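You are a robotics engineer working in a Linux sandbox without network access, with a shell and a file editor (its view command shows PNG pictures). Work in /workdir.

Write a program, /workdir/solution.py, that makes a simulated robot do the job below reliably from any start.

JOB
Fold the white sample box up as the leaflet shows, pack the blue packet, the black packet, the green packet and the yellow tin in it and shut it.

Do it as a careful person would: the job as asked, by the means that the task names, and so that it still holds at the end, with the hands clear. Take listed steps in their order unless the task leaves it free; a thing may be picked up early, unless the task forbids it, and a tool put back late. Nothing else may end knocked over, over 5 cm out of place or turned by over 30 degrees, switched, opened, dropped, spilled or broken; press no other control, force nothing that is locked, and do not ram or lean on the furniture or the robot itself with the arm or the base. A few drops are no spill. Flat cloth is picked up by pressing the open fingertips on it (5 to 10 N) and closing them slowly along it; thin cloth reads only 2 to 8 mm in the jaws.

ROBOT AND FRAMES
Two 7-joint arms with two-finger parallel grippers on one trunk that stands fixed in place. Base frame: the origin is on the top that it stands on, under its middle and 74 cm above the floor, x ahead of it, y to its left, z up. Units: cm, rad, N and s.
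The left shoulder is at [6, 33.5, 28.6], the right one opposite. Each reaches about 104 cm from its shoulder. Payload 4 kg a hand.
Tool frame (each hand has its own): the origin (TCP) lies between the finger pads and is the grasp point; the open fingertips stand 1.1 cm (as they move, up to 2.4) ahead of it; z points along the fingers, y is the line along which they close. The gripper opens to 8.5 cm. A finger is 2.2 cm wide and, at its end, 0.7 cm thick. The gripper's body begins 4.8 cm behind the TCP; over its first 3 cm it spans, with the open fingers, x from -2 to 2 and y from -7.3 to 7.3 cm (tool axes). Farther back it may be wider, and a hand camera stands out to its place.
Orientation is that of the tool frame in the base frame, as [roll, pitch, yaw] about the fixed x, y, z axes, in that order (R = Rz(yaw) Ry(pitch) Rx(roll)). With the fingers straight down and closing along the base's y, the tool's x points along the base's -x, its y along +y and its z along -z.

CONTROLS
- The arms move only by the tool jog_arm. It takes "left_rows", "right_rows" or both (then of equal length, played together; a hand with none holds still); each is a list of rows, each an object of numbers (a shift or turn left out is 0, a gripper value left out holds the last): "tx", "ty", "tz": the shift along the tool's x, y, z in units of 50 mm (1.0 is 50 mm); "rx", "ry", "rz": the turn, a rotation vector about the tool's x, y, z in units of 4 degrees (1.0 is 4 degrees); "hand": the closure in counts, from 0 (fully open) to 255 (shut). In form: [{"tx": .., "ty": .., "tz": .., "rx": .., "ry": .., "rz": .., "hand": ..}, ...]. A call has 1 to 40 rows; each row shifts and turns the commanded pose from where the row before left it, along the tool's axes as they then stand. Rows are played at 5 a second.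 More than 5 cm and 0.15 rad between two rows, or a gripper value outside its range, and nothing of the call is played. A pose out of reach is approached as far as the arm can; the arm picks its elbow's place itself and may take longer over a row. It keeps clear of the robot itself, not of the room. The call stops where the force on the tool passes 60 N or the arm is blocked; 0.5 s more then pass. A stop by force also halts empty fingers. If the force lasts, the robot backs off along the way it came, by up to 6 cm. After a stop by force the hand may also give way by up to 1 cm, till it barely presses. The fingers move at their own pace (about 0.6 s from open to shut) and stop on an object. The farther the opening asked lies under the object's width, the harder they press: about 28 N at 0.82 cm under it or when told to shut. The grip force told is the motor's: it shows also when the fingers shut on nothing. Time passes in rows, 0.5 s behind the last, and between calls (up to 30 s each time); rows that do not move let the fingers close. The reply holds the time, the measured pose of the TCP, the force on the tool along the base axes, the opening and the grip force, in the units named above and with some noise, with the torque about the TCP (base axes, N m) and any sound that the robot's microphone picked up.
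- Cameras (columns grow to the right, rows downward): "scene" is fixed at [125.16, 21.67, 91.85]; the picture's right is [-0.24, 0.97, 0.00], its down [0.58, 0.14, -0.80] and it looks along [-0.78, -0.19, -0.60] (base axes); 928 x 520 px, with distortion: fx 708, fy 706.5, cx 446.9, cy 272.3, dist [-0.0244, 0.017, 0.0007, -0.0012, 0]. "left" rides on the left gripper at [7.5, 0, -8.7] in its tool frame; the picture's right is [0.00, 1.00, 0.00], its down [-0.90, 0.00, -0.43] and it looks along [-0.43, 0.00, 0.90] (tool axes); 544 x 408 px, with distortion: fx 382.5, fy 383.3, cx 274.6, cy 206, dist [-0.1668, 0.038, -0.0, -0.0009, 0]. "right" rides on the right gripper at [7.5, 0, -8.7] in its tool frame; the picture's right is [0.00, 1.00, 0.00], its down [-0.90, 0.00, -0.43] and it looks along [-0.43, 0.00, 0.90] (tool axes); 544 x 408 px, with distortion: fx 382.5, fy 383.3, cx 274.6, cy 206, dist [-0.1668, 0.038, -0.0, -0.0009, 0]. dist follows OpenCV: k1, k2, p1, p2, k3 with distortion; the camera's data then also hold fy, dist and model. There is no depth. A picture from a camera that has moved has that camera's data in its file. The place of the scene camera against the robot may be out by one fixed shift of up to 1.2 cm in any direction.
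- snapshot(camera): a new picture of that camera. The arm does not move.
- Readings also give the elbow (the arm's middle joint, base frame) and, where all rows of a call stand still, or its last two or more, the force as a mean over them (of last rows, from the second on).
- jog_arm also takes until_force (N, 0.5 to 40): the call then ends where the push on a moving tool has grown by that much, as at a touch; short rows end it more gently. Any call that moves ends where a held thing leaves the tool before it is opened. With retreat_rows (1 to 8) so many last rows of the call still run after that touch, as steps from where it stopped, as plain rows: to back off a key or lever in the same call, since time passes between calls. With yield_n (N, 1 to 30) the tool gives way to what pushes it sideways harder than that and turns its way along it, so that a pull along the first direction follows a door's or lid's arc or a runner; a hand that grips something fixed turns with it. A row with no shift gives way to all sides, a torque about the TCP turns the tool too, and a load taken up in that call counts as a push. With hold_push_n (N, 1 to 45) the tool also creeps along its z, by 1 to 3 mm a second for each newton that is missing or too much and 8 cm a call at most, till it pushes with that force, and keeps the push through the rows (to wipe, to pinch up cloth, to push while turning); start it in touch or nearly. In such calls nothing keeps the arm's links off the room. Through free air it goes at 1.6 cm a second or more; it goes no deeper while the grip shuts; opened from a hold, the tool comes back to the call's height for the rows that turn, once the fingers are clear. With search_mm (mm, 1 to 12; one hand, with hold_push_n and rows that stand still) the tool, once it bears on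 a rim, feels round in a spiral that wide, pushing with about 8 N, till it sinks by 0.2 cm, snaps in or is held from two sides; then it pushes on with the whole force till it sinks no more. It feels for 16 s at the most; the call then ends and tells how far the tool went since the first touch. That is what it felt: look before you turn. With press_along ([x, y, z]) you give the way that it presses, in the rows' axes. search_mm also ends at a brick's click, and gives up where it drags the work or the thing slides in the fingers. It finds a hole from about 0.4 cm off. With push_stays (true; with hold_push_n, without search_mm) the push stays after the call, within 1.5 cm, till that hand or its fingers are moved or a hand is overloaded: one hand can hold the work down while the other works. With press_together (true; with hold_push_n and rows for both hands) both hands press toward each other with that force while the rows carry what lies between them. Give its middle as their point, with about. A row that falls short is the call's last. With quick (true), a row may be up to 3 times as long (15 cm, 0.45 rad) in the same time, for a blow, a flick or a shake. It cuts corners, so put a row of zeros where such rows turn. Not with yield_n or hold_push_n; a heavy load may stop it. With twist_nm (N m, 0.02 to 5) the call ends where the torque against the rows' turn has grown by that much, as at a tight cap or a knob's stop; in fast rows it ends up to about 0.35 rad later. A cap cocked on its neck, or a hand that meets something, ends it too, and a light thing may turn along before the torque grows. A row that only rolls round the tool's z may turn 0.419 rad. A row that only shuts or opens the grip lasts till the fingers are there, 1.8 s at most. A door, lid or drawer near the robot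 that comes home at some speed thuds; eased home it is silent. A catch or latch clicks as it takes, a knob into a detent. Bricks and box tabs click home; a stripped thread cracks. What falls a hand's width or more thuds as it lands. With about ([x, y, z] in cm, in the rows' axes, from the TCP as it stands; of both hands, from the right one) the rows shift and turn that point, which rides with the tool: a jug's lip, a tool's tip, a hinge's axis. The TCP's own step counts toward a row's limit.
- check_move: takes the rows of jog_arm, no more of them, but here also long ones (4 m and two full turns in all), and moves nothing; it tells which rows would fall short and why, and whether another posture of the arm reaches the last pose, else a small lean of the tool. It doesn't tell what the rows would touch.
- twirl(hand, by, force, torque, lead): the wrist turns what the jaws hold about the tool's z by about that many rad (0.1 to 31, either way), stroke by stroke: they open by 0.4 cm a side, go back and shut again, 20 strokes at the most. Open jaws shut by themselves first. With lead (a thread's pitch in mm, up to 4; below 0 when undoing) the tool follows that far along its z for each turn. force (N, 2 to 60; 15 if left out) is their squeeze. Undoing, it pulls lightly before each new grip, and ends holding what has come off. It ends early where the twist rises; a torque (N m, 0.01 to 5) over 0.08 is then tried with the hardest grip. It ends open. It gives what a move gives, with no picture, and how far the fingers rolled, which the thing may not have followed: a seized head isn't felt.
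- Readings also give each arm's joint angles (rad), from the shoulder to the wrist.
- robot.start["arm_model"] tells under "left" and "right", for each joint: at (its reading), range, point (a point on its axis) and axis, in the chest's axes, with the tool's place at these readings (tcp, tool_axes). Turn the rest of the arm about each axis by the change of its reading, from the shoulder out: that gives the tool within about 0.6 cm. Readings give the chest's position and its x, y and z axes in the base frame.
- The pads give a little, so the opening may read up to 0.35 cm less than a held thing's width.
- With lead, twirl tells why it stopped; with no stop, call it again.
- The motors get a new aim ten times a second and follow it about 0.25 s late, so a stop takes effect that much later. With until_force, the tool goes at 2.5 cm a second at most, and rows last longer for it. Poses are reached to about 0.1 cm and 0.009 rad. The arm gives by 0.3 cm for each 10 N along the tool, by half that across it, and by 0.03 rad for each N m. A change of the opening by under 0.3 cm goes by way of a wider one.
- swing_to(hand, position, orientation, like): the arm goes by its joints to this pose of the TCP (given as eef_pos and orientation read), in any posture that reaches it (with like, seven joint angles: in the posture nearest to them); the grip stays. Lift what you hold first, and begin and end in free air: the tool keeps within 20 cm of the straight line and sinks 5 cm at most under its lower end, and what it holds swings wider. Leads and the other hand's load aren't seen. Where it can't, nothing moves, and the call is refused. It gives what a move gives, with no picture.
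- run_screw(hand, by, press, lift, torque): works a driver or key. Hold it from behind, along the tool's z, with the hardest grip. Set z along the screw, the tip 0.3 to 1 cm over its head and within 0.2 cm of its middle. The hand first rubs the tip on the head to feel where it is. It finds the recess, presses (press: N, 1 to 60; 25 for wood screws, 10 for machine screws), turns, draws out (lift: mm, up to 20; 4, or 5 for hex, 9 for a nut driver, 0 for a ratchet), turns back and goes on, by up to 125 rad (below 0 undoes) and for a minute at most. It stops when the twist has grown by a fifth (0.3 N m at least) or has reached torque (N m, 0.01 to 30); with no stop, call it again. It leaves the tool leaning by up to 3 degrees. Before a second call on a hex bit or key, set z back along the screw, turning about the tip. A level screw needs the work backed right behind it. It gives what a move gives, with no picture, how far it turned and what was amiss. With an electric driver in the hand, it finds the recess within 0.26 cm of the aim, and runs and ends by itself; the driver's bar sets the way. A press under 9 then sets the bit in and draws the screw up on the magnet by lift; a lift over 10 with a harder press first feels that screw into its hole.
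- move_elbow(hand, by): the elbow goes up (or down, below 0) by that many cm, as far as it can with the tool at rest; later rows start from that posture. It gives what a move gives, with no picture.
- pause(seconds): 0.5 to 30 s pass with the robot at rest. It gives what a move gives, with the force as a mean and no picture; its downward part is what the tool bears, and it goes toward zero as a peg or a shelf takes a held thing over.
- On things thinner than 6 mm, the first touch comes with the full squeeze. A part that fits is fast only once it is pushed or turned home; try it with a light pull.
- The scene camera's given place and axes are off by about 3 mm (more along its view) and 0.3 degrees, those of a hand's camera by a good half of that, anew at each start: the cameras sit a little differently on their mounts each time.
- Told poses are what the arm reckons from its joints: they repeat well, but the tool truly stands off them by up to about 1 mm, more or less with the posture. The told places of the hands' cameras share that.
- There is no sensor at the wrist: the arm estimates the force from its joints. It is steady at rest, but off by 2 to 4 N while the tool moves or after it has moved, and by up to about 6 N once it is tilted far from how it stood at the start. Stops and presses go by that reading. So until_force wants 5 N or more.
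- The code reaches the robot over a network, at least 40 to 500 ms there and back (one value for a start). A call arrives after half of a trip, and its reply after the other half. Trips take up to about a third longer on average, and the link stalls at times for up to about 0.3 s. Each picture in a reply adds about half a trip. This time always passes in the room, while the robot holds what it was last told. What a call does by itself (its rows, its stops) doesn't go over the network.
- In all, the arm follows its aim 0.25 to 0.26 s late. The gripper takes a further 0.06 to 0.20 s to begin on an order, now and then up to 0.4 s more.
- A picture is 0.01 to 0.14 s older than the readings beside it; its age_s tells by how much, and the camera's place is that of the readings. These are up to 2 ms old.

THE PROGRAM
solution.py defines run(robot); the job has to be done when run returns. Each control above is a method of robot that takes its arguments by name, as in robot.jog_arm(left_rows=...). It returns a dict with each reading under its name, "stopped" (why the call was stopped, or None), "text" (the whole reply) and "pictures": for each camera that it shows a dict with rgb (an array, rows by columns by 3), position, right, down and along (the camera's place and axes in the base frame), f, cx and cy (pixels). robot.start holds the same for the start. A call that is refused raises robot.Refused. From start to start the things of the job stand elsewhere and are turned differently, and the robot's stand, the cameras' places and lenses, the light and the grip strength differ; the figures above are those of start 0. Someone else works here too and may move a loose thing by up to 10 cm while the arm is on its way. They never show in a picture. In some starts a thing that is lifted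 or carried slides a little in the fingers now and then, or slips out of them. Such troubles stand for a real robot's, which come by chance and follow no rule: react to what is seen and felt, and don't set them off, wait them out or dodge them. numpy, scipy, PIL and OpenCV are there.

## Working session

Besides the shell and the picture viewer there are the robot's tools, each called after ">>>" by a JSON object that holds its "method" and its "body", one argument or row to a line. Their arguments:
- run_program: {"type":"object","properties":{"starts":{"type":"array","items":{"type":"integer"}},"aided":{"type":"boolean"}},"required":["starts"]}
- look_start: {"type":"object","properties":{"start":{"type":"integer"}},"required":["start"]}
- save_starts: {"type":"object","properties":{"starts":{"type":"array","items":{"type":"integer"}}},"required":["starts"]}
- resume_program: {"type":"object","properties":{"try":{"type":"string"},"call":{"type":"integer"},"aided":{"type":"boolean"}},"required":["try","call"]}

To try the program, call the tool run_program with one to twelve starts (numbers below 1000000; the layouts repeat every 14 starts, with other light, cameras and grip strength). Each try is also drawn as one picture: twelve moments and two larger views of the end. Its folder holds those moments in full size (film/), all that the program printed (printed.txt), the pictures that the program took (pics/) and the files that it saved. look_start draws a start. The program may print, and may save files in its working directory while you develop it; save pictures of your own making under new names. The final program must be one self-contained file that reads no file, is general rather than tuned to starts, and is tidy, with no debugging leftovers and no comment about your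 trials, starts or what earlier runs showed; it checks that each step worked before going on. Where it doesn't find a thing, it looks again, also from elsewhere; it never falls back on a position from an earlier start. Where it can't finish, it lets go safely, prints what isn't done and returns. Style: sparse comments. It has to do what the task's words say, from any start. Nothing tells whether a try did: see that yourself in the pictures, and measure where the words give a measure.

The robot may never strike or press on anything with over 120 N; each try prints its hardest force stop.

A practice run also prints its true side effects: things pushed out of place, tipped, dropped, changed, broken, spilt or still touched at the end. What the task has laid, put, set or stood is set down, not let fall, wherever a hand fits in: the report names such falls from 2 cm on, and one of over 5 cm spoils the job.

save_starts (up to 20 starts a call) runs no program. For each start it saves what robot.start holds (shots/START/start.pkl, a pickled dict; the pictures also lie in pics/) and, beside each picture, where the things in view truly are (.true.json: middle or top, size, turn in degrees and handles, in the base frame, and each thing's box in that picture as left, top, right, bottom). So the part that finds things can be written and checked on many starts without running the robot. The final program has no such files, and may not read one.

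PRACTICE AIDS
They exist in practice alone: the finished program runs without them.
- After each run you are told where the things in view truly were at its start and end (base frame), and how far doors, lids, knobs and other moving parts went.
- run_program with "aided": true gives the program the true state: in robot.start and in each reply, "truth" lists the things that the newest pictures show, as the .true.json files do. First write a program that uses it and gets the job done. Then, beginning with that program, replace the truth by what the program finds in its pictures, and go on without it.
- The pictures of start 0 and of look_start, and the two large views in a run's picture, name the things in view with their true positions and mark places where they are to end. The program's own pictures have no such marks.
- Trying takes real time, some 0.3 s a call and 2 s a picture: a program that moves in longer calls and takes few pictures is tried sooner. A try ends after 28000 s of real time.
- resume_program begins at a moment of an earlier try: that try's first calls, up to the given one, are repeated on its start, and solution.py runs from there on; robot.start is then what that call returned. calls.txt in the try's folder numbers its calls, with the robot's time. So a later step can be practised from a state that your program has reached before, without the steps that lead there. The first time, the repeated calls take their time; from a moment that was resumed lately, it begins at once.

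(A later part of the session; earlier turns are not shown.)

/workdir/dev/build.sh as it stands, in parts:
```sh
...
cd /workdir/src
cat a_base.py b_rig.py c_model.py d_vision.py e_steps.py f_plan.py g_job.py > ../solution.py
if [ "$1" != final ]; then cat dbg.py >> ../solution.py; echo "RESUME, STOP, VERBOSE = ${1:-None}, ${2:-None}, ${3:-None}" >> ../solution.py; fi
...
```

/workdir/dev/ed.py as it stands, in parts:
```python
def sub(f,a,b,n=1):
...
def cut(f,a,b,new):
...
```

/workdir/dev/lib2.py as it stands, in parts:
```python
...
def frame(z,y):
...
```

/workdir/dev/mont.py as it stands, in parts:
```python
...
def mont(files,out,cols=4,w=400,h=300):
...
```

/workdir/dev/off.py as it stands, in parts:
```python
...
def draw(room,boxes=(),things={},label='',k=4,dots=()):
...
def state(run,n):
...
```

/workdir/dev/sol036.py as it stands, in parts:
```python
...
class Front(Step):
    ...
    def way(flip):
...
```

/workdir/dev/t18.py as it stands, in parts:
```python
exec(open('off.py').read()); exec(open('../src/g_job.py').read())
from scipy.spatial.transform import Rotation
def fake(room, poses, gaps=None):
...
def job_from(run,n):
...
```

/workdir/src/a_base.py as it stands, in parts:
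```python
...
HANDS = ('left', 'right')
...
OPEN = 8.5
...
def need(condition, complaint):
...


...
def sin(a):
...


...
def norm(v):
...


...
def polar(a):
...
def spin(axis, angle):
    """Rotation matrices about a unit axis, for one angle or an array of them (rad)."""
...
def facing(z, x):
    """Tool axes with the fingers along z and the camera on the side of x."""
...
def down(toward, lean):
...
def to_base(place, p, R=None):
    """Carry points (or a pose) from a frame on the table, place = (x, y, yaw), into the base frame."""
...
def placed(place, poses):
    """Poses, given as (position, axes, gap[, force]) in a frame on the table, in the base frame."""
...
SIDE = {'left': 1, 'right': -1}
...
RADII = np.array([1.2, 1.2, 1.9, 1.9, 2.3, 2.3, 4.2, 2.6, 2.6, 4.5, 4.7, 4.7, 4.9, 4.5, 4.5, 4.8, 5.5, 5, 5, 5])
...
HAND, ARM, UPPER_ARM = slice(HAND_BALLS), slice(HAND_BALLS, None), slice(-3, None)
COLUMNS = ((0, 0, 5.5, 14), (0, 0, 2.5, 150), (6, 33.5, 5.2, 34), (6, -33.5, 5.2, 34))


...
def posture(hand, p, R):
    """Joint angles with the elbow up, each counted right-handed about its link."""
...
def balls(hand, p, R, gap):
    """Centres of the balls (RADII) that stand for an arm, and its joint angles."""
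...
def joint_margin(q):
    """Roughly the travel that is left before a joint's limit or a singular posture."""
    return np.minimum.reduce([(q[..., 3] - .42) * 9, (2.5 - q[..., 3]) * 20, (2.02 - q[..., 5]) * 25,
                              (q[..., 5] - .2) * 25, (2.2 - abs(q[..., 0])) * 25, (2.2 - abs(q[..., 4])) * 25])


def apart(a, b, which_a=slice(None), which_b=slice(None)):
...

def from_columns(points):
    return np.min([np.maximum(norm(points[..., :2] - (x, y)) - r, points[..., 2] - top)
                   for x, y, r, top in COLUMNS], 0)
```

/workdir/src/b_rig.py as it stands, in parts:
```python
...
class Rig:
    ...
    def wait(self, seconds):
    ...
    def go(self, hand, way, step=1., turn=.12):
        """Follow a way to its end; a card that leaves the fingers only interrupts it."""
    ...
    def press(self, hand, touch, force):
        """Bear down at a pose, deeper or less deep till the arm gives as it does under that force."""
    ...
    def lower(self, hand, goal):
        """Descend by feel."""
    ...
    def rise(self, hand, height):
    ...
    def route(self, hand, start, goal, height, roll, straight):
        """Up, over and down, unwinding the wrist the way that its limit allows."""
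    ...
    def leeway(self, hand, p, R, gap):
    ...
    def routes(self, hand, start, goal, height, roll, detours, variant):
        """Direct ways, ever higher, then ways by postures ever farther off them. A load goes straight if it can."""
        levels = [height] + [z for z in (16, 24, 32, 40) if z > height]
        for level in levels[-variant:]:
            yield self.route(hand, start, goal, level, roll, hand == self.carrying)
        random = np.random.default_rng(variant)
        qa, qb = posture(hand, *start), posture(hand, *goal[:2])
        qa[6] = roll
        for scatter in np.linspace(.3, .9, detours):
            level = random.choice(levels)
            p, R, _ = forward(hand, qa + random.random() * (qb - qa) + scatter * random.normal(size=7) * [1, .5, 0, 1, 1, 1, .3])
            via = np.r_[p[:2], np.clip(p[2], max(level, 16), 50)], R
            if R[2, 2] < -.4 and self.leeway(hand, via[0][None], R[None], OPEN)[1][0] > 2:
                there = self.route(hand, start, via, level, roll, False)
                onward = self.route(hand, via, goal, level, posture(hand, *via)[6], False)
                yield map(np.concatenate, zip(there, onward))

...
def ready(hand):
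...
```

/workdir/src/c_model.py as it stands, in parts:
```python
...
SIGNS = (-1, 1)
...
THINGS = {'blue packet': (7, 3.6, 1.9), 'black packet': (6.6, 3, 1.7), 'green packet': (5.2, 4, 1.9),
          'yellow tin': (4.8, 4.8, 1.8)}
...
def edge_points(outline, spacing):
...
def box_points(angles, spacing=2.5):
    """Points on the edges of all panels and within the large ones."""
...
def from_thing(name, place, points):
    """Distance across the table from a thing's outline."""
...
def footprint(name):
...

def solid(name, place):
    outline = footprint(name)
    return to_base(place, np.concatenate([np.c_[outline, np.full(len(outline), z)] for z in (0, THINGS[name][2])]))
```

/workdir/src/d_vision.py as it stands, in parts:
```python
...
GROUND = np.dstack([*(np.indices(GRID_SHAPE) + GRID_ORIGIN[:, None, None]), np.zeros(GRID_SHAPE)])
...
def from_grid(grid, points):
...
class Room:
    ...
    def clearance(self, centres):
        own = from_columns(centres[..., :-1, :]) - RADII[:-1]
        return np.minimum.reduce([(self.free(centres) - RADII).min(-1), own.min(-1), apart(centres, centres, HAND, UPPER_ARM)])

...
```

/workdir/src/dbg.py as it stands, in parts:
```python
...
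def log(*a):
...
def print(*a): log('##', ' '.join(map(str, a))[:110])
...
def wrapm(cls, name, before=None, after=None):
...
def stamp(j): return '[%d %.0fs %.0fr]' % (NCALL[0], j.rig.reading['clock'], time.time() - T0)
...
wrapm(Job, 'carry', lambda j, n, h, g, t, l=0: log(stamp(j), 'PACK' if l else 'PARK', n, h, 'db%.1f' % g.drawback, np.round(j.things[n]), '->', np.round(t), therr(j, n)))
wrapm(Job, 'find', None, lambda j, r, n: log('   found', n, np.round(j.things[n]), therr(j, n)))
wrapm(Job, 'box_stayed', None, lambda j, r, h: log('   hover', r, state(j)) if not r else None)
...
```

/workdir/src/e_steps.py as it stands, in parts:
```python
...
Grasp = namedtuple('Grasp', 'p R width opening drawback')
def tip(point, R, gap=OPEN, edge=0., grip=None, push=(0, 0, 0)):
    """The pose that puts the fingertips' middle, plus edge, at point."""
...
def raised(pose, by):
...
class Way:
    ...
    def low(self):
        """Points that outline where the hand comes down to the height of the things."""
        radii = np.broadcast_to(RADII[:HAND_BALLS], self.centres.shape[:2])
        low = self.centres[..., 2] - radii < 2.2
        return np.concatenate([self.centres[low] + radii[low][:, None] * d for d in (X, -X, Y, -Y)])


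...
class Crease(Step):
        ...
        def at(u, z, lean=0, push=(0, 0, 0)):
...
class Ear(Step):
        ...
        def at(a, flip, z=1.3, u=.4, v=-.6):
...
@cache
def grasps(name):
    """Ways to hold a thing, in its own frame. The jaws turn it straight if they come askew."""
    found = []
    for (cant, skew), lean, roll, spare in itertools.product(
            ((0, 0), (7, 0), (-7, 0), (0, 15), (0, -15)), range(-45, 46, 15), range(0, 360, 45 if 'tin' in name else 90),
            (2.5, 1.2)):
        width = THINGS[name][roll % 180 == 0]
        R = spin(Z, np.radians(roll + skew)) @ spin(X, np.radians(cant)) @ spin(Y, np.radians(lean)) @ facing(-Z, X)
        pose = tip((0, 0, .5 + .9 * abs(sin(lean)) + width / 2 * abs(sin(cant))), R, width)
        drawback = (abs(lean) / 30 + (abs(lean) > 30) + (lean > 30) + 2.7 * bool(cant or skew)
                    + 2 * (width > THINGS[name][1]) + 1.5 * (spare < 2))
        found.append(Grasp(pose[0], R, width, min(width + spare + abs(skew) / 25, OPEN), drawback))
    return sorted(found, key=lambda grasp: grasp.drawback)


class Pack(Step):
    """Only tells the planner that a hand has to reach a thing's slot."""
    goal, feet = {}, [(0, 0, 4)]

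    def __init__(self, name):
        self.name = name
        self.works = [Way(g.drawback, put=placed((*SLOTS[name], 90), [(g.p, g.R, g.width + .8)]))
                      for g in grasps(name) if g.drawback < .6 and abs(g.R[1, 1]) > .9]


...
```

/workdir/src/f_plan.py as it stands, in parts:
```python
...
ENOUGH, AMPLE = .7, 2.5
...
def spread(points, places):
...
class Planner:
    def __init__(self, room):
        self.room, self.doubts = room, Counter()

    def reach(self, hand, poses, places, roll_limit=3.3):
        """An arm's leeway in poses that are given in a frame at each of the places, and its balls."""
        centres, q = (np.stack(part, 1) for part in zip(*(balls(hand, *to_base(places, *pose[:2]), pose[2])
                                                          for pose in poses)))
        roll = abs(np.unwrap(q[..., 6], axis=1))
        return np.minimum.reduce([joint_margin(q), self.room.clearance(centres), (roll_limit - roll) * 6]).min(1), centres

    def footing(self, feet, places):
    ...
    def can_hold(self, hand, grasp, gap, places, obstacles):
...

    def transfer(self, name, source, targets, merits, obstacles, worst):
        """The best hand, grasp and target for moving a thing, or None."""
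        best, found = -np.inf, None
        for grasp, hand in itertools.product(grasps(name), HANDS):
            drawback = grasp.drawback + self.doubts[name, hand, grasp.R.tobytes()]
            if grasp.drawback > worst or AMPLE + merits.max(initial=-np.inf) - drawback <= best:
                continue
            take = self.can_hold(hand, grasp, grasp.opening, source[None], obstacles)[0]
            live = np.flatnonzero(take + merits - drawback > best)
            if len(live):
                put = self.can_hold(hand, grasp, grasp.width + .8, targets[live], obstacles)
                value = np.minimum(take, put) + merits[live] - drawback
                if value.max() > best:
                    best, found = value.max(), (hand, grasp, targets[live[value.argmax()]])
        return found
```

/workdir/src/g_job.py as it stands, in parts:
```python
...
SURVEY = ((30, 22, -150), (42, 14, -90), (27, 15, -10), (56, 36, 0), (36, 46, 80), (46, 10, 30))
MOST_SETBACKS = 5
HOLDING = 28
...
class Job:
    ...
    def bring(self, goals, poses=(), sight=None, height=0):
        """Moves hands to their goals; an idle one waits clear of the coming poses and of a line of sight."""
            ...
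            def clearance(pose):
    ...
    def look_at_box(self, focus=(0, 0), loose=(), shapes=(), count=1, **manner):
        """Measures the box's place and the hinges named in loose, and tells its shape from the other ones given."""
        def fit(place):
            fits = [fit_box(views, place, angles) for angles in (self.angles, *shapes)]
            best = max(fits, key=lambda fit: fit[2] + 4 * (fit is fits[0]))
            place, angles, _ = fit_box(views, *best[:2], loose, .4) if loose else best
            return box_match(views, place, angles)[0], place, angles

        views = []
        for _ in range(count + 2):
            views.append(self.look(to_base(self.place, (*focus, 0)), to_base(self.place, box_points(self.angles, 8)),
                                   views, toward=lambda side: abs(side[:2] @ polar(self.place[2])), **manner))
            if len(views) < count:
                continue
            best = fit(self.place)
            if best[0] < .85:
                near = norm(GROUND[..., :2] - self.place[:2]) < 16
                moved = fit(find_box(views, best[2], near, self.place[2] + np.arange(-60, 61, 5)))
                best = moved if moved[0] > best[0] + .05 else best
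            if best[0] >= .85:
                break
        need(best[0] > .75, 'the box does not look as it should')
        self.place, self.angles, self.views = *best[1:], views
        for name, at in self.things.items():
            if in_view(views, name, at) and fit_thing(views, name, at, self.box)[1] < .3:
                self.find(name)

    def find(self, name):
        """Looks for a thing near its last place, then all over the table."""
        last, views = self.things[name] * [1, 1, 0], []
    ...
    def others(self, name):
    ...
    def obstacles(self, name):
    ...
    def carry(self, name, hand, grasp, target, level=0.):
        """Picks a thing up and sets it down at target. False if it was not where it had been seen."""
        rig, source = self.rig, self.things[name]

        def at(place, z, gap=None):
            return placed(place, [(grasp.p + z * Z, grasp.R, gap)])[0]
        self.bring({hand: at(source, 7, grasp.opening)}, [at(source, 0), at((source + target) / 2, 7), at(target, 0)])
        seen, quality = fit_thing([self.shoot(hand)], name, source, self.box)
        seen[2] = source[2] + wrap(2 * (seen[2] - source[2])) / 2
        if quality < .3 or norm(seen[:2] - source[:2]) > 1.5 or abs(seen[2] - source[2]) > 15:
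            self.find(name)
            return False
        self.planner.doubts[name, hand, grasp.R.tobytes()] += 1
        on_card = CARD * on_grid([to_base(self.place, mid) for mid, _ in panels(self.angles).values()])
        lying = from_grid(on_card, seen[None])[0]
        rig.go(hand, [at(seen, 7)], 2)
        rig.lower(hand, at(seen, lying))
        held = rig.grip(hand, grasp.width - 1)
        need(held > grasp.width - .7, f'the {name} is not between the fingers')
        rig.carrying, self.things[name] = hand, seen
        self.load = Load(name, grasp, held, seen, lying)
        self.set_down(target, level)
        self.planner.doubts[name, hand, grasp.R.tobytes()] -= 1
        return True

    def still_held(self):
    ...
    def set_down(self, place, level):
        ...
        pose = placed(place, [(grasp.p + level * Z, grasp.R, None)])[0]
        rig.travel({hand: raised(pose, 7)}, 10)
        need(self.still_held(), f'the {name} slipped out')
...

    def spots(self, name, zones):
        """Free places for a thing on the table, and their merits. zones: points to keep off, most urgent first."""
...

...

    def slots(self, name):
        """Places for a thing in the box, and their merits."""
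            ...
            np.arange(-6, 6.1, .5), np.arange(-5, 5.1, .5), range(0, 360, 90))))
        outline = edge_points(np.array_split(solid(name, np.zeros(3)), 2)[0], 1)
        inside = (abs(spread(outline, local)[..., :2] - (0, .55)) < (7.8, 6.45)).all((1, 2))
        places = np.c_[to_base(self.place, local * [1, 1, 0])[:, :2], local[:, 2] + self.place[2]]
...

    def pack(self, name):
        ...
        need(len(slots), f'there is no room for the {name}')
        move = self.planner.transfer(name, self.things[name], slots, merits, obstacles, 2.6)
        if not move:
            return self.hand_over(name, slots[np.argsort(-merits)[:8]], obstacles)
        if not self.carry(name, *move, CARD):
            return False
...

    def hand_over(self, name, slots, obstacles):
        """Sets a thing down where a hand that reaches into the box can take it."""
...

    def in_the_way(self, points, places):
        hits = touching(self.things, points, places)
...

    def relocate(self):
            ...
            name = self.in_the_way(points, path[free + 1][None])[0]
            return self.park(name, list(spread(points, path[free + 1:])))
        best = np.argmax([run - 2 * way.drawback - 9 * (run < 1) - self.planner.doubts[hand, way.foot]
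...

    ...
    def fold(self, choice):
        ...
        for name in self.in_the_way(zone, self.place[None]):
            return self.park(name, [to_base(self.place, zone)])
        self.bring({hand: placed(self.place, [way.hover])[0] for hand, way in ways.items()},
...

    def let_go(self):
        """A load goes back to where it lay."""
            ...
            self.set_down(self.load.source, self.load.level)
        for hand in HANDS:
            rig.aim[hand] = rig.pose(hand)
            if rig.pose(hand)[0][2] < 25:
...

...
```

View /workdir/runs/058_start152/film.png

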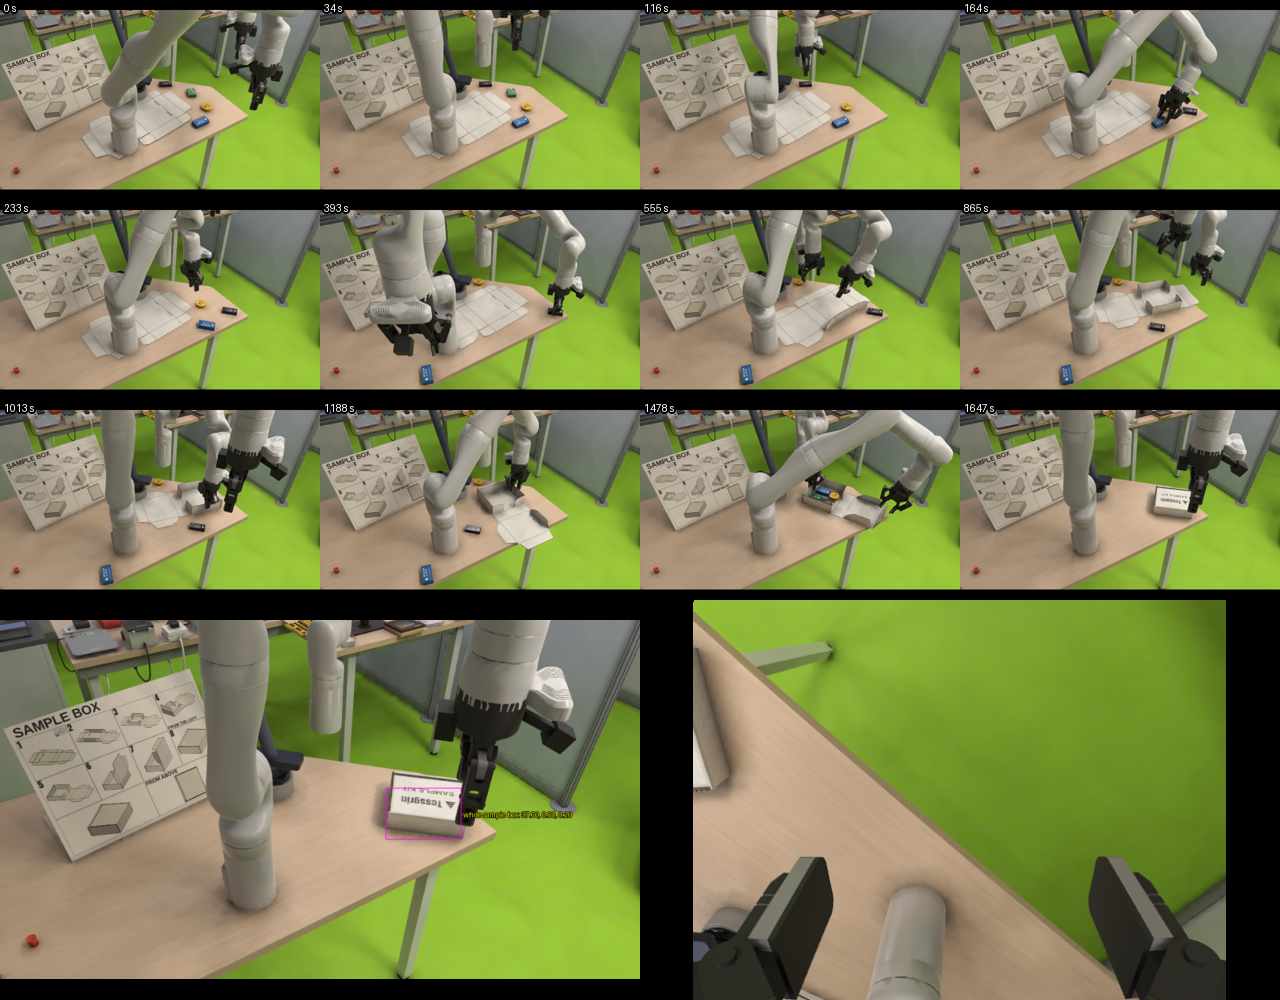

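```bash
cd /workdir/dev; cat > t29.py <<'EOF'
exec(open('t18.py').read().split("if __name__")[0])
NAMES='f f k k b b body cam cam2 h1 h2 h3 wrist fa1 fa2 fa3 elbow ua1 ua2 ua3'.split()
j=job_from('058_start152',453); name='blue packet'
hand,g,t=j.planner.transfer(name,j.things[name],*j.slots(name),j.obstacles(name),2.6)
a=placed(j.things[name],[(g.p,g.R,None)])[0]; b=raised(placed(t,[(g.p,g.R,None)])[0],7)
rig=fake(j.rig.room,{'left':ready('left'),'right':a[:2]},{'right':3.5}); rig.carrying='right'
plan=rig.plan({'right':b},10,0)
for ways in plan:
    if 'right' in ways:
        P=np.array([w[0] for w in ways['right']]);R=np.array([w[1] for w in ways['right']]); c,f=rig.leeway('right',P,R,3.5); q=posture('right',P,R)
        for i in range(len(P)): print(i+1,P[i],R[i][:,2],q[i],'%.1f'%f[i],'self %.1f'%apart(c[i],c[i],HAND,UPPER_ARM), 'el',c[i,16].round())
EOF
python3 t29.py; grep -n "leant\|blocked" ../runs/0[45]*/log.txt | cut -c1-200
```

```text
1 [  4.57 -48.98   7.04] [-0.25  0.43 -0.87] [-1.36  0.55 -0.    2.35 -0.22  0.75 -0.1 ] 4.2 self 12.8 el [ 11. -55.  64.]
2 [  4.57 -48.98  11.16] [-0.25  0.43 -0.87] [-1.36  0.43 -0.    2.32 -0.19  0.91 -0.15] 5.4 self 12.9 el [ 10. -50.  67.]
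3 [  4.57 -48.98  15.28] [-0.25  0.43 -0.87] [-1.36  0.31 -0.    2.27 -0.17  1.07 -0.19] 6.3 self 12.5 el [  9. -46.  69.]
4 [  4.57 -48.98  19.4 ] [-0.25  0.43 -0.87] [-1.36  0.21 -0.    2.21 -0.16  1.23 -0.22] 6.5 self 11.8 el [  8. -42.  70.]
5 [  4.57 -48.98  23.52] [-0.25  0.43 -0.87] [-1.36  0.13 -0.    2.13 -0.16  1.39 -0.24] 7.0 self 11.1 el [  7. -39.  70.]
6 [  4.57 -48.98  27.64] [-0.25  0.43 -0.87] [-1.36  0.06 -0.    2.05 -0.15  1.53 -0.26] 7.6 self 10.8 el [  7. -36.  71.]
7 [  4.57 -48.98  31.76] [-0.25  0.43 -0.87] [-1.36  0.01 -0.    1.95 -0.15  1.68 -0.29] 7.6 self 10.0 el [  6. -34.  71.]
8 [  4.57 -48.98  35.88] [-0.25  0.43 -0.87] [-1.36 -0.02 -0.    1.85 -0.16  1.81 -0.31] 7.2 self 9.4 el [  6. -33.  71.]
9 [  4.57 -48.98  40.  ] [-0.25  0.43 -0.87] [-1.36 -0.04 -0.    1.73 -0.16  1.95 -0.33] 3.8 self 8.9 el [  6. -32.  71.]
10 [  5.53 -46.2   40.  ] [-0.26  0.4  -0.88] [-1.27 -0.12 -0.    1.79 -0.15  1.95 -0.29] 3.8 self 7.3 el [  5. -29.  70.]
11 [  6.48 -43.42  40.  ] [-0.27  0.37 -0.89] [-1.17 -0.19 -0.    1.84 -0.12  1.96 -0.22] 3.5 self 5.7 el [  3. -26.  70.]
12 [  7.44 -40.64  40.  ] [-0.28  0.34 -0.9 ] [-1.05 -0.26 -0.    1.88 -0.08  1.98 -0.14] 3.1 self 4.3 el [  1. -24.  69.]
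13 [  8.4  -37.86  40.  ] [-0.29  0.32 -0.9 ] [-0.9  -0.32 -0.    1.91 -0.03  1.99 -0.02] 2.6 self 3.3 el [ -2. -23.  69.]
14 [  9.36 -35.08  40.  ] [-0.29  0.3  -0.91] [-0.72 -0.37 -0.    1.93  0.04  2.01  0.14] 2.3 self 2.3 el [ -5. -24.  68.]
15 [ 10.31 -32.3   40.  ] [-0.29  0.28 -0.91] [-0.51 -0.39 -0.    1.94  0.11  2.    0.33] 2.0 self 2.0 el [ -8. -26.  67.]
16 [ 11.27 -29.52  40.  ] [-0.29  0.27 -0.92] [-0.29 -0.4  -0.    1.94  0.19  1.97  0.53] 2.6 self 2.6 el [-10. -29.  67.]
17 [ 12.23 -26.74  40.  ] [-0.29  0.25 -0.92] [-0.07 -0.39 -0.    1.93  0.25  1.92  0.72] 3.8 self 4.2 el [-10. -32.  67.]
18 [ 13.19 -23.96  40.  ] [-0.3   0.24 -0.92] [ 0.12 -0.36  0.    1.91  0.29  1.86  0.87] 3.8 self 5.8 el [ -9. -35.  68.]
19 [ 14.14 -21.18  40.  ] [-0.3   0.24 -0.92] [ 0.28 -0.32  0.    1.89  0.32  1.8   0.98] 6.5 self 7.7 el [ -7. -37.  69.]
20 [ 15.1 -18.4  40. ] [-0.31  0.23 -0.92] [ 0.41 -0.27  0.    1.86  0.34  1.74  1.06] 7.5 self 9.7 el [ -4. -38.  69.]
21 [ 16.06 -15.62  40.  ] [-0.31  0.23 -0.92] [ 0.5  -0.21  0.    1.82  0.36  1.7   1.11] 9.8 self 11.7 el [ -2. -38.  70.]
22 [ 17.02 -12.84  40.  ] [-0.32  0.22 -0.92] [ 0.58 -0.15  0.    1.77  0.37  1.67  1.14] 10.8 self 13.7 el [  1. -37.  70.]
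23 [ 17.97 -10.06  40.  ] [-0.34  0.22 -0.92] [ 0.64 -0.08  0.    1.72  0.39  1.65  1.16] 11.3 self 15.7 el [  3. -35.  71.]
24 [18.93 -7.28 40.  ] [-0.36  0.21 -0.91] [ 0.69 -0.01  0.    1.66  0.4   1.64  1.16] 11.5 self 17.7 el [  6. -34.  71.]
25 [19.89 -4.5  40.  ] [-0.38  0.2  -0.9 ] [0.73 0.07 0.   1.59 0.42 1.64 1.16] 11.5 self 19.6 el [  8. -32.  71.]
26 [20.85 -1.72 40.  ] [-0.4  0.2 -0.9] [0.76 0.15 0.   1.5  0.43 1.65 1.16] 11.1 self 20.8 el [ 10. -29.  70.]
27 [21.8   1.06 40.  ] [-0.42  0.18 -0.89] [0.79 0.23 0.   1.41 0.45 1.68 1.16] 10.5 self 21.9 el [ 13. -27.  70.]
28 [22.76  3.84 40.  ] [-0.45  0.17 -0.88] [0.81 0.32 0.   1.3  0.46 1.72 1.16] 9.4 self 22.9 el [ 15. -24.  69.]
29 [23.72  6.62 40.  ] [-0.48  0.14 -0.87] [0.83 0.41 0.   1.17 0.48 1.78 1.17] 8.1 self 22.9 el [ 17. -21.  67.]
30 [23.72  6.62 36.24] [-0.48  0.14 -0.87] [0.83 0.42 0.   1.28 0.47 1.67 1.12] 9.8 self 23.6 el [ 18. -21.  67.]
31 [23.72  6.62 32.48] [-0.48  0.14 -0.87] [0.83 0.43 0.   1.38 0.47 1.57 1.07] 10.6 self 23.8 el [ 18. -20.  67.]
32 [23.72  6.62 28.72] [-0.48  0.14 -0.87] [0.83 0.46 0.   1.46 0.47 1.48 1.02] 10.7 self 23.7 el [ 19. -20.  66.]
33 [23.72  6.62 24.96] [-0.48  0.14 -0.87] [0.83 0.5  0.   1.53 0.48 1.38 0.97] 10.3 self 23.2 el [ 20. -19.  66.]
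34 [23.72  6.62 21.2 ] [-0.48  0.14 -0.87] [0.83 0.54 0.   1.59 0.49 1.29 0.92] 9.8 self 22.7 el [ 21. -18.  65.]
35 [23.72  6.62 17.44] [-0.48  0.14 -0.87] [0.83 0.59 0.   1.64 0.51 1.2  0.87] 9.2 self 22.2 el [ 22. -16.  64.]
36 [23.72  6.62 13.68] [-0.48  0.14 -0.87] [0.83 0.65 0.   1.68 0.53 1.12 0.82] 8.4 self 21.9 el [ 23. -15.  62.]
37 [23.72  6.62  9.92] [-0.48  0.14 -0.87] [0.83 0.71 0.   1.71 0.55 1.04 0.76] 7.4 self 21.6 el [ 25. -13.  60.]
../runs/042_start5/log.txt:40:     >> 307 jog_arm stopped in row 11 (left hand): the arm was blocked
../runs/042_start5/log.txt:41:## Setback: the left hand stopped: stopped in row 11 (left hand): the arm was blocked; the commanded pose is now 
../runs/042_start5/log.txt:46:     >> 337 jog_arm stopped in row 1 (left hand): the arm was blocked
../runs/042_start5/log.txt:47:## Setback: the left hand stopped: stopped in row 1 (left hand): the arm was blocked; the commanded pose is now t
../runs/042_start5/log.txt:50:     >> 354 jog_arm stopped in row 11 (left hand): the arm was blocked
../runs/042_start5/log.txt:51:## Setback: the left hand stopped: stopped in row 11 (left hand): the arm was blocked; the commanded pose is now 
../runs/049_start12/log.txt:58:     >> 392 jog_arm the right upper arm leant on something, up to 13 N
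../runs/056_start117/log.txt:11:     >> 330 jog_arm the right forearm leant on something, up to 6 N
../runs/058_start152/log.txt:6:     >> 56 jog_arm stopped in row 21 (right hand): the arm was blocked
../runs/058_start152/log.txt:7:## Setback: the arms stopped on their way: stopped in row 21 (right hand): the arm was blocked; the commanded pos
../runs/058_start152/log.txt:64:     >> 460 jog_arm the right upper arm leant on something, up to 28 N
```

```bash
cd /workdir/runs; grep -h "^\[" 058_start151/log.txt | cut -c1-150; grep -n "found\|PARK\|survey" 058_start141/log.txt | cut -c1-150; cat 058_start151/printed.txt | head; ls 058_start151 | grep -v pkl
```

```text
[29 77s 131r] survey at [  19.7   -7.6 -161.5] err [ 0.13 -0.16] -0.5 blu [ 29  16 104] bla [ 28  28 146] gre [ 1 24  2] yel [18 23  0]
[29 77s 131r] FOLD s- left 0 13
[49 132s 189r] SLIDE right [-9.  0.  5.] 0.0 to [  27.4   -9.8 -161.2] 5
[58 165s 208r] FOLD s+ left 0 0
[79 222s 252r] FOLD e-+ right 1 1
[95 263s 282r] FOLD e-- left 0 5
[112 299s 309r] FOLD e+- left 0 5
[130 339s 358r] SLIDE left [9. 0. 5.] 0.0 to [ 27.1 -21.8   8.9] 18
[140 378s 384r] FOLD e++ left 0 7
[158 419s 434r] SLIDE left [-9.  0.  5.] 0.0 to [ 26.6 -21.3  38.7] 4
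[171 454s 454r] FOLD inner right 0 0
[189 504s 491r] FOLD front right 0 4
[216 586s 575r] SLIDE left [9. 0. 5.] 0.0 to [ 14.3 -19.4 -32.8] 9
[225 614s 592r] FOLD flap left 0 0
[225 614s 593r] PARK blue packet right db0.5 [ 29.  16. 104.] -> [ 18.  36. 330.] err [-0.05  0.15]
[234 640s 608r] FOLD flap left 0 0
[253 680s 642r] FOLD w+ left 0 0
[273 736s 689r] FOLD w- right 0 0
[294 791s 733r] PACK blue packet right db1.0 [ 18.  36. 330.] -> [ 10. -20. 417.] err [-0.1  0.1]
[306 822s 752r] PACK black packet right db0.5 [ 28.  28. 146.] -> [ 18. -19. 418.] err [0.  0.3]
[318 850s 771r] PARK green packet right db2.5 [ 1. 24.  2.] -> [ 28.  20. 120.] err [-0.5  0.2]
[327 879s 788r] PARK green packet right db2.5 [ 1. 24.  2.] -> [ 28.  20. 120.] err [-0.5  0.2]
[334 905s 806r] PARK green packet right db2.5 [ 1. 24.  2.] -> [ 28.  20. 120.] err [-0.5  0.2]
[341 932s 825r] PARK green packet right db2.5 [ 1. 24.  2.] -> [ 28.  20. 120.] err [-0.5  0.2]
[348 958s 843r] PARK green packet right db2.5 [ 1. 24.  2.] -> [ 28.  20. 120.] err [-0.5  0.2]
1:[29 84s 138r] survey at [  16.8   -3.9 -159.6] err [ 0.19 -0.24] 0.4 blu [24 21 63] bla [ 17  40 -12] gre [ 8 21 18] yel [17 29  0]
14:[126 364s 409r] PARK blue packet right db0.0 [24. 21. 63.] -> [24. 32.  0.] err [-0.2  0.3]
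20:[179 509s 544r] PARK green packet right db0.5 [ 8. 21. 18.] -> [ 22. -46.   0.] err [-0.2  0.3]
23:[202 574s 600r] PARK green packet right db1.0 [ 8. 21. 18.] -> [ 16. -40.   0.] err [-1.6 -7.8]
25:   found green packet [  9.  29. 200.] err [-0.2  0.4]
47:[374 1060s 1000r] PARK green packet right db5.7 [  9.  29. 200.] -> [ 20. -38. 240.] err [-0.2  0.4]
calls.txt
film
film.png
log.txt
pics
printed.txt
solution.py
```

```bash
cd /workdir/dev; cat > t30.py <<'EOF'
exec(open('off.py').read())
ims=[]
for run,n in (('058_start151',318),('058_start141',374),('058_start148',384),('058_start152',453)):
    d=state(run,n); ims.append(draw(d['room'],[(d['place'],d['angles'])],d['things'],run[-3:]))
mont(ims,'v.png',2,560,440)
EOF
python3 t30.py
```

```text
(no output)
```

View /workdir/dev/v.png

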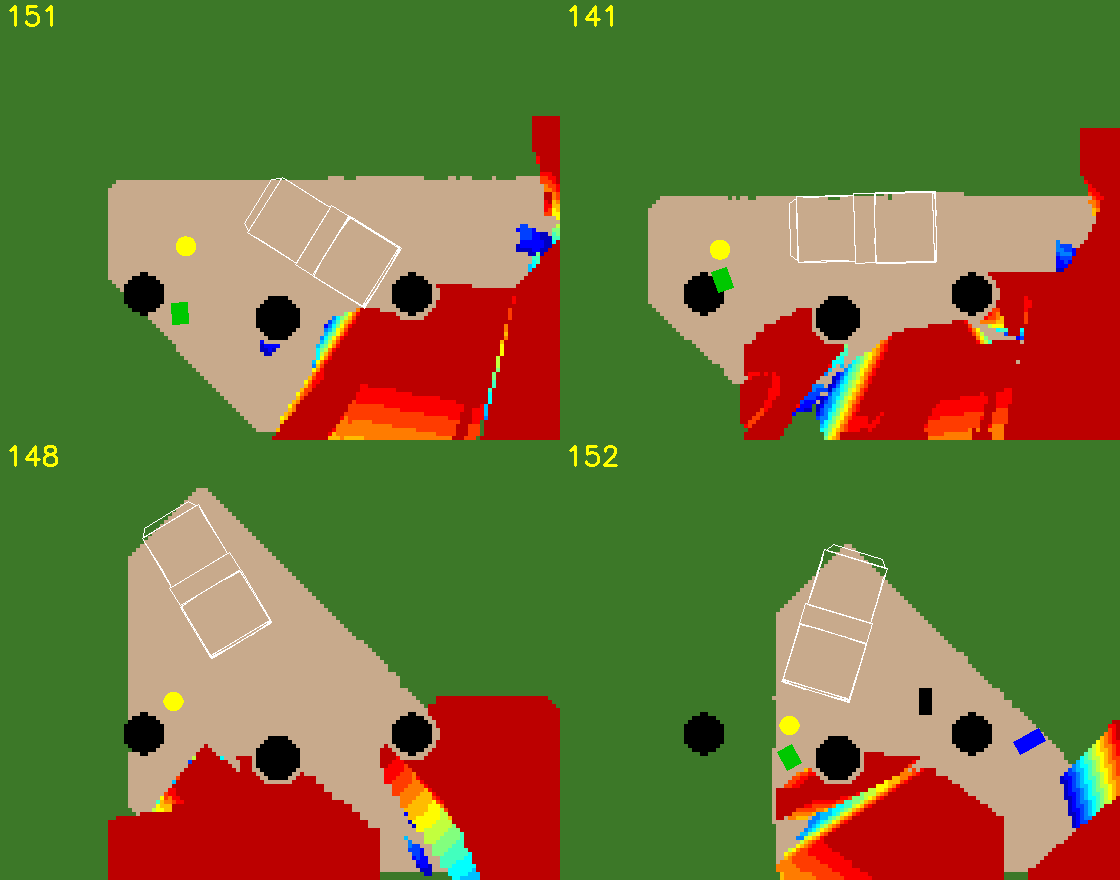

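```bash
cd /workdir/runs; sed -n '1,32p' 058_start140/log.txt | cut -c1-170; ls 058_start140/pics/*.png | sed 's/.*\///' | tr '\n' ' ' | cut -c500-1100; cd ../dev; cat > t31.py <<'EOF'
exec(open('t18.py').read().split("if __name__")[0])
ims=[]
for run,n,step,hand,w in (('058_start140',143,('ear',1,-1),'left',0),('058_start148',115,('ear',-1,1),'left',0)):
    j=job_from(run,n); s=[s for s in j.groups[0] if s.name==step][0]; way=s.works[w]
    pose=placed(j.place,way.poses[:1])[0]; c,q=balls(hand,*pose[:3]); print(j.place,j.things,pose[0],q,j.rig.room.clearance(c))
    ims.append(draw(j.rig.room,[(j.place,j.angles)],j.things,run[-3:],dots=list(c[:2])))
mont(ims,'v.png',2,560,440)
EOF
python3 t31.py
```

```text
     swing 7 left [ 2.49 -0.23 -2.84  1.3  -0.07  1.62  1.22]
[28 82s 126r] survey at [ 17.6 -13.7 115. ] err [-0.09 -0.06] 0.0 blu [28 16 80] bla [39 24  0] gre [ 36   2 131] yel [47  7 30]
[28 82s 135r] PARK green packet right db0.0 [ 36.   2. 131.] -> [18. 20.  0.] err [-0.1 -0.1]
[39 117s 159r] SLIDE left [0. 3. 3.] 0.0 to [ 25.6  -5.7 115. ] 5
[50 150s 180r] FOLD s+ right 0 11
   settle 0.14 bears 0.70
   look at [ 24.4  -7.3 119.3] err [ 0.25 -0.19] 0.3 m0.97 n1 s+=86 | rbe=-12 rfe=-12 rs=85
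[71 210s 227r] FOLD s- left 0 7
   settle 0.00 bears 0.87
   look at [ 24.3  -7.1 119.4] err [ 0.13 -0.18] 0.4 m0.94 n1 s-=85 | lbe=-11 lfe=-11 ls=85 rbe=-12 rfe=-12 rs=85
[91 273s 274r] FOLD e-- right 1 0
   look at [ 24.4  -7.3 119.4] err [ 0.   -0.12] 0.4 m0.93 n1 e--=104 | lbe=-11 lfe=84 ls=85 rbe=-12 rfe=-12 rs=85
[109 311s 376r] PARK yellow tin right db0.0 [47.  7. 30.] -> [12. 12.  0.] err [ 0.05 -0.05]
[118 363s 490r] SLIDE left [-9.  0.  5.] 0.0 to [ 40.4   6.7 129.4] 9
[127 417s 521r] FOLD e-+ right 0 0
   look at [ 40.1   6.7 129.8] err [ 0.25 -0.06] -0.2 m0.97 n1 e-+=85 | lbe=86 lfe=84 ls=85 rbe=-12 rfe=-12 rs=84
[143 456s 554r] FOLD e+- left 0 1
     >> 150 jog_arm stopped in row 12 (left hand): the force on the tool changed by as much as was asked
## Setback: the left hand met something on its way down
   look at [ 40.2   6.7 129.8] err [ 0.13 -0.12] -0.2 m0.97 n2 e+-=17 | lbe=86 lfe=84 ls=85 rbe=-12 rfe=-12 rs=84
[160 495s 580r] FOLD e+- left 0 2
     >> 166 jog_arm stopped in row 13 (left hand): the force on the tool changed by as much as was asked
## Setback: the left hand met something on its way down
   look at [ 40.2   6.6 129.8] err [ 0.13 -0.06] -0.2 m0.97 n2 e+-=18 | lbe=86 lfe=84 ls=85 rbe=-12 rfe=-12 rs=84
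[176 534s 604r] FOLD e+- left 0 3
     >> 183 jog_arm stopped in row 12 (left hand): the force on the tool changed by as much as was asked
## Setback: the left hand met something on its way down
   look at [ 40.2   6.7 129.8] err [ 0.13 -0.12] -0.2 m0.97 n2 e+-=19 | lbe=86 lfe=84 ls=85 rbe=-12 rfe=-12 rs=84
[193 572s 626r] FOLD e+- left 0 4
   look at [ 40.2   6.6 129.4] err [0.09 0.01] -0.6 m0.97 n1 e+-=106 | lbe=86 lfe=84 ls=85 rbe=-12 rfe=85 rs=84
[209 611s 658r] FOLD e++ right 0 0
   look at [ 40.1   6.7 129.6] err [0.22 0.01] -0.3 m0.99 n1 e++=85 | lbe=86 lfe=84 ls=85 rbe=86 rfe=85 rs=85
7_left.png 209_right.png 212_left.png 225_left.png 227_right.png 229_left.png 244_right.png 249_right.png 265_left.png 267_left.png 281_right.png 285_left.png 312_right.png 316_left.png 334_left.png 337_right.png 356_left.png 361_left.png 378_left.png 380_right.png 390_left.png 392_right.png 401_left.png 403_right.png 413_left.png 415_right.png 424_left.png 427_left.png 434_left.png 436_right.png 450_right.png 454_right.png 456_left.png 459_right.png 486_right.png 488_left.png 
[ 40.11   6.74 129.8 ] {'blue packet': array([28.1 , 15.95, 79.5 ]), 'black packet': array([39.45, 23.5 ,  0.  ]), 'green packet': array([18., 20.,  0.]), 'yellow tin': array([12., 12.,  0.])} [38.39 21.9   3.66] [-0.34  0.58 -0.    2.19  0.    0.37  0.53] 9.354696065395878
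[ 35.64  12.85 290.9 ] {'blue packet': array([ 12., -12.,   0.]), 'black packet': array([ 20., -20.,   0.]), 'green packet': array([23.8, 27.4,  6. ]), 'yellow tin': array([41.15, 29.7 ,  0.  ])} [38.92 27.75  3.66] [-0.17  0.57 -0.    2.22  0.    0.35  1.03] 9.486113467642738
```

View /workdir/dev/v.png

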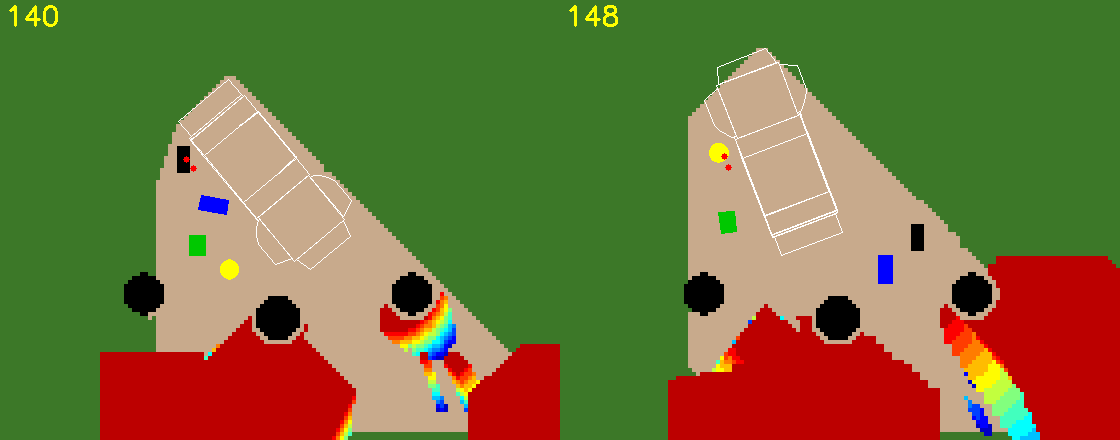

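```bash
cd /workdir/src; mkdir -p ../dev/bak058; cp *.py ../dev/bak058/; python3 - <<'EOF'
exec(open('../dev/ed.py').read())
sub('a_base.py',"""(6, -33.5, 5.2, 34))
""","""(6, -33.5, 5.2, 34))  # x, y, radius, top
BERTH = np.where(RADII > 2.5, 1.4, .4)  # what the robot keeps clear of the arms' bases on top of that
""")
sub('a_base.py',"""def from_columns(points):
    return np.min([np.maximum(norm(points[..., :2] - (x, y)) - r, points[..., 2] - top)
""","""def from_columns(points, berth=0):
    return np.min([np.maximum(norm(points[..., :2] - (x, y)) - r, points[..., 2] - top) - berth * bool(y)
""")
sub('a_base.py',"""(2.2 - abs(q[..., 0])) * 25, (2.2 - abs(q[..., 4])) * 25])""","""(2.2 - abs(q[..., 0])) * 25, (2.2 - abs(q[..., 4])) * 25,
                              (q[..., 1] + .33) * 20])""")
sub('d_vision.py',"own = from_columns(centres[..., :-1, :]) - RADII[:-1]","own = (from_columns(centres, BERTH) - RADII)[..., :-1]")
sub('b_rig.py',"""        for level in levels[-variant:]:
            yield self.route(hand, start, goal, level, roll, hand == self.carrying)
""","""        direct = itertools.product(levels[-variant:], {False, hand == self.carrying})
        for level, straight in sorted(direct, key=lambda way: way[0] - 14 * way[1]):
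            yield self.route(hand, start, goal, level, roll, straight)
""")
sub('e_steps.py',"""        return np.concatenate([self.centres[low] + radii[low][:, None] * d for d in (X, -X, Y, -Y)])""",
"""        return np.concatenate([self.centres[low] + radii[low][:, None] * d for d in (X, -X, Y, -Y)]) * [1, 1, 0]""")
cut('e_steps.py',"@cache\ndef grasps","class Pack",'''@cache
def grasps(name):
    """Ways to hold a thing, in its own frame."""
    found = []
    for lean, roll, spare in itertools.product(range(-45, 46, 15), range(0, 360, 45 if 'tin' in name else 90), (2.5, 1.2)):
        width = THINGS[name][roll % 180 == 0]
        R = spin(Z, np.radians(roll)) @ spin(Y, np.radians(lean)) @ facing(-Z, X)
        drawback = abs(lean) / 30 + (abs(lean) > 30) + (lean > 30) + 2 * (width > THINGS[name][1]) + 1.5 * (spare < 2)
        found.append(Grasp(tip((0, 0, .5 + .9 * abs(sin(lean))), R, width)[0], R, width, min(width + spare, OPEN), drawback))
    return sorted(found, key=lambda grasp: grasp.drawback)


@cache
def touches(name):
    """Ways to bear on a thing's top with the fingertips, in its own frame."""
    found = []
    for lean, turn, side, off in itertools.product((0, 20, 40), range(0, 360, 30), SIGNS, (0, .8)):
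        back = np.r_[polar(turn), 0]
        pose = tip(off * back + (THINGS[name][2] + 1.1 * sin(lean)) * Z, facing(down(-back, lean), side * back), 1)
        found.append(Grasp(*pose[:2], .2, 1, lean / 40 + off))
    return found


''')
sub('f_plan.py',"""        self.room, self.doubts = room, Counter()
""","""        self.room, self.doubts, self.failed_moves = room, Counter(), []
""")
sub('f_plan.py',"""        return np.minimum.reduce([joint_margin(q), self.room.clearance(centres), (roll_limit - roll) * 6]).min(1), centres
""","""        before_pole = (1.72 + SIDE[hand] * q[..., 0]) * 25
        margins = joint_margin(q), self.room.clearance(centres), (roll_limit - roll) * 6, before_pole
        return np.min(margins, (0, 2)), centres
""")
cut('f_plan.py',"    def transfer(","            take = self.can_hold",'''    def transfer(self, holds, source, targets, merits, obstacles, worst):
        """The best hand, hold and target for moving a thing, or None. What failed at this place counts against them."""
        best, found = -np.inf, None
        failed = [(hand, grasp) for hand, grasp, at in self.failed_moves if norm(at[:2] - source[:2]) < 2]
        for grasp, hand in itertools.product(holds, HANDS):
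            drawback = grasp.drawback + sum(1.5 + (g is grasp) for h, g in failed if h == hand)
            if drawback > worst or AMPLE + merits.max(initial=-np.inf) - drawback <= best:
                continue
''')
sub('g_job.py',"MOST_SETBACKS = 5","MOST_SETBACKS = 8")
sub('g_job.py',"""        self.bring({hand: at(source, 7, grasp.opening)}""","""        self.planner.failed_moves.append((hand, grasp, source))
        self.bring({hand: at(source, 7, grasp.opening)}""")
sub('g_job.py',"""            self.find(name)
            return False
        self.planner.doubts[name, hand, grasp.R.tobytes()] += 1
""","""            self.find(name)
            return False
""")
sub('g_job.py',"""        self.planner.doubts[name, hand, grasp.R.tobytes()] -= 1
""","""        self.planner.failed_moves.pop()
""")
sub('g_job.py',"raised(pose, 7)}, 10)","raised(pose, 7)}, 12.5)")
cut('g_job.py',"    def spots(","    def slots(",'''    def drag(self, name):
        """Draws a thing that no hand can grasp into the open, with the fingertips on its top."""
        rig, source, obstacles = self.rig, self.things[name], self.obstacles(name)
        targets = source + [(*length * polar(a), 0) for a in range(0, 360, 20) for length in (5, 9, 13)]
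        way = np.linspace(source, targets, 7).reshape(-1, 3)
        outline = spread(base_outline(name), way)
        box = cKDTree(to_base(self.place, box_points(self.angles, 1))[:, :2])
        free = np.min([rig.room.free(outline), from_columns(outline), box.query(outline[..., :2])[0],
                       from_grid(rig.room.inland, outline) - 1,
                       *(from_thing(*other, outline) for other in self.others(name).items())], (0, 2)).reshape(7, -1)
        merits = self.planner.graspable(name, targets, obstacles) + free[-1].clip(max=4) / 2 - norm(targets - source) / 8
        merits[free.min(0) < min(free[0, 0] - .1, .8)] = -np.inf
        move = self.planner.transfer(touches(name), source, targets, merits, obstacles, np.inf)
        need(move, f'no hand can get at the {name}')
        hand, touch, target = move
        start, end = (placed(at, [(touch.p, touch.R, touch.opening)])[0] for at in (source, target))
        self.planner.failed_moves.append((hand, touch, source))
        self.bring({hand: raised(start, 7)}, [start, end])
        rig.lower(hand, raised(start, .5))
        rig.press(hand, start, 12)
        rig.go(hand, [(rig.aim[hand][0] + target - source, touch.R)], .5)
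        rig.rise(hand, self.height + 1)
        self.things[name] = target
        self.find(name)

    def spots(self, name, zones=()):
        """Free places for a thing on the table, and their merits. zones: points to keep off, most urgent first."""
        room, radius = self.rig.room, norm(footprint(name)).max()
        zones = [to_base(self.place, box_points(self.angles, 2)), *zones]
        points = GROUND[::2, ::2].reshape(-1, 3)
        points = points[(from_grid(room.inland, points) > 3.5) & (room.free(points) > radius + 2)
                        & (from_columns(points) > radius + 3)]
        spare = np.min([from_thing(*other, points) - radius for other in self.others(name).items()], 0).clip(max=5)
        away = np.array([cKDTree(zone[:, :2]).query(points[:, :2])[0] - radius for zone in zones])
        line = np.linspace(self.things[name] * [1, 1, 0], points, 12)[2:-2] + 14 * Z
        barred = np.minimum(room.free(line), from_columns(line)).min(0) < 4
        merits = (4 * np.cumprod(away > 1.5, 0).mean(0) + 3 * (away.min(0) > 1.5) + np.clip(away.min(0), 0, 9) / 4
                  + spare / 3 + np.minimum(from_grid(room.inland, points), 7) / 3
                  + np.minimum(room.free(points), from_columns(points)).clip(max=10) / 4
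                  - np.maximum(12 - points[:, 0], 0) / 3 - norm(points[:, :2] - self.things[name][:2]) / 40 - 5 * barred)
        good = (spare > 1) & (away[:2].min(0) > 1.2)
        yaws = np.arange(0, 360, 30)
        return (points[good, None] + yaws[:, None] * Z).reshape(-1, 3), merits[good].repeat(len(yaws))

    def park(self, name, spots, merits):
        move = self.planner.transfer(grasps(name), self.things[name], spots, merits, self.obstacles(name), 4)
        if move:
            self.carry(name, *move)
        else:
            self.drag(name)

''')
sub('g_job.py',"outline = edge_points(np.array_split(solid(name, np.zeros(3)), 2)[0], 1)\n","outline = base_outline(name)\n")
sub('g_job.py',"""        move = self.planner.transfer(name, self.things[name], slots, merits, obstacles, 2.6)
        if not move:
            return self.hand_over(name, slots[np.argsort(-merits)[:8]], obstacles)
""","""        move = self.planner.transfer(grasps(name), self.things[name], slots, merits, obstacles, 2.6)
        if not move:  # it goes first to where a hand that reaches into the box can take it
            best, (spots, merits) = slots[np.argsort(-merits)[:8]], self.spots(name)
            return self.park(name, spots, merits + 2 * self.planner.graspable(name, spots, obstacles, best))
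""")
cut('g_job.py',"    def hand_over(","    def in_the_way","")
sub('g_job.py',"self.park(name, list(spread(points, path[free + 1:])))","self.park(name, *self.spots(name, spread(points, path[free + 1:])))")
sub('g_job.py',"self.park(name, [to_base(self.place, zone)])","self.park(name, *self.spots(name, [to_base(self.place, zone)]))")
sub('f_plan.py',"    def transfer(",'''    def graspable(self, name, places, obstacles, onward=None):
        """The best leeway of a plain grasp at each place, among those that also reach one of the onward places."""
        best = np.full(len(places), -np.inf)
        for grasp, hand in itertools.product([g for g in grasps(name) if g.drawback < .6], HANDS):
            if onward is None or self.can_hold(hand, grasp, grasp.width + .8, onward, obstacles).max() > 0:
                best = np.maximum(best, self.can_hold(hand, grasp, grasp.opening, places, obstacles))
        return best

    def transfer(''')
sub('c_model.py',"def solid(name, place):",'''def base_outline(name):
    return edge_points(footprint(name), 1) @ np.eye(2, 3)


def solid(name, place):''')
cut('g_job.py',"    def let_go(","        for hand in HANDS:\n            rig.aim[hand] = rig.pose(hand)",'''    def unload(self):
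        """A load goes back to where it lay, else to a free spot."""
        rig, hand, (name, grasp, _, place, level) = self.rig, self.rig.carrying, self.load
        spots, merits = self.spots(name)
        merits = merits + self.planner.can_hold(hand, grasp, grasp.width + .8, spots, self.obstacles(name))
        for _ in range(4):
            with suppress(Trouble):
                return self.still_held() and self.set_down(place, level)
            merits[norm(spots[:, :2] - place[:2]) < 10] = -np.inf
            if not rig.carrying or not np.isfinite(merits).any():
                break
            place, level = spots[merits.argmax()], 0
        rig.carrying = None

    def let_go(self):
        rig = self.rig
        rig.wait(.5)
        if rig.carrying:
            self.unload()
''')
sub('dbg.py',"wrapm(Job, 'find',","wrapm(Job, 'drag', lambda j, n: log(stamp(j), 'DRAG', n, np.round(j.things[n])))\nwrapm(Job, 'find',")
EOF
grep -n "touch.R)\]" g_job.py
```

```text
282:        rig.go(hand, [(rig.aim[hand][0] + target - source, touch.R)], .5)
```

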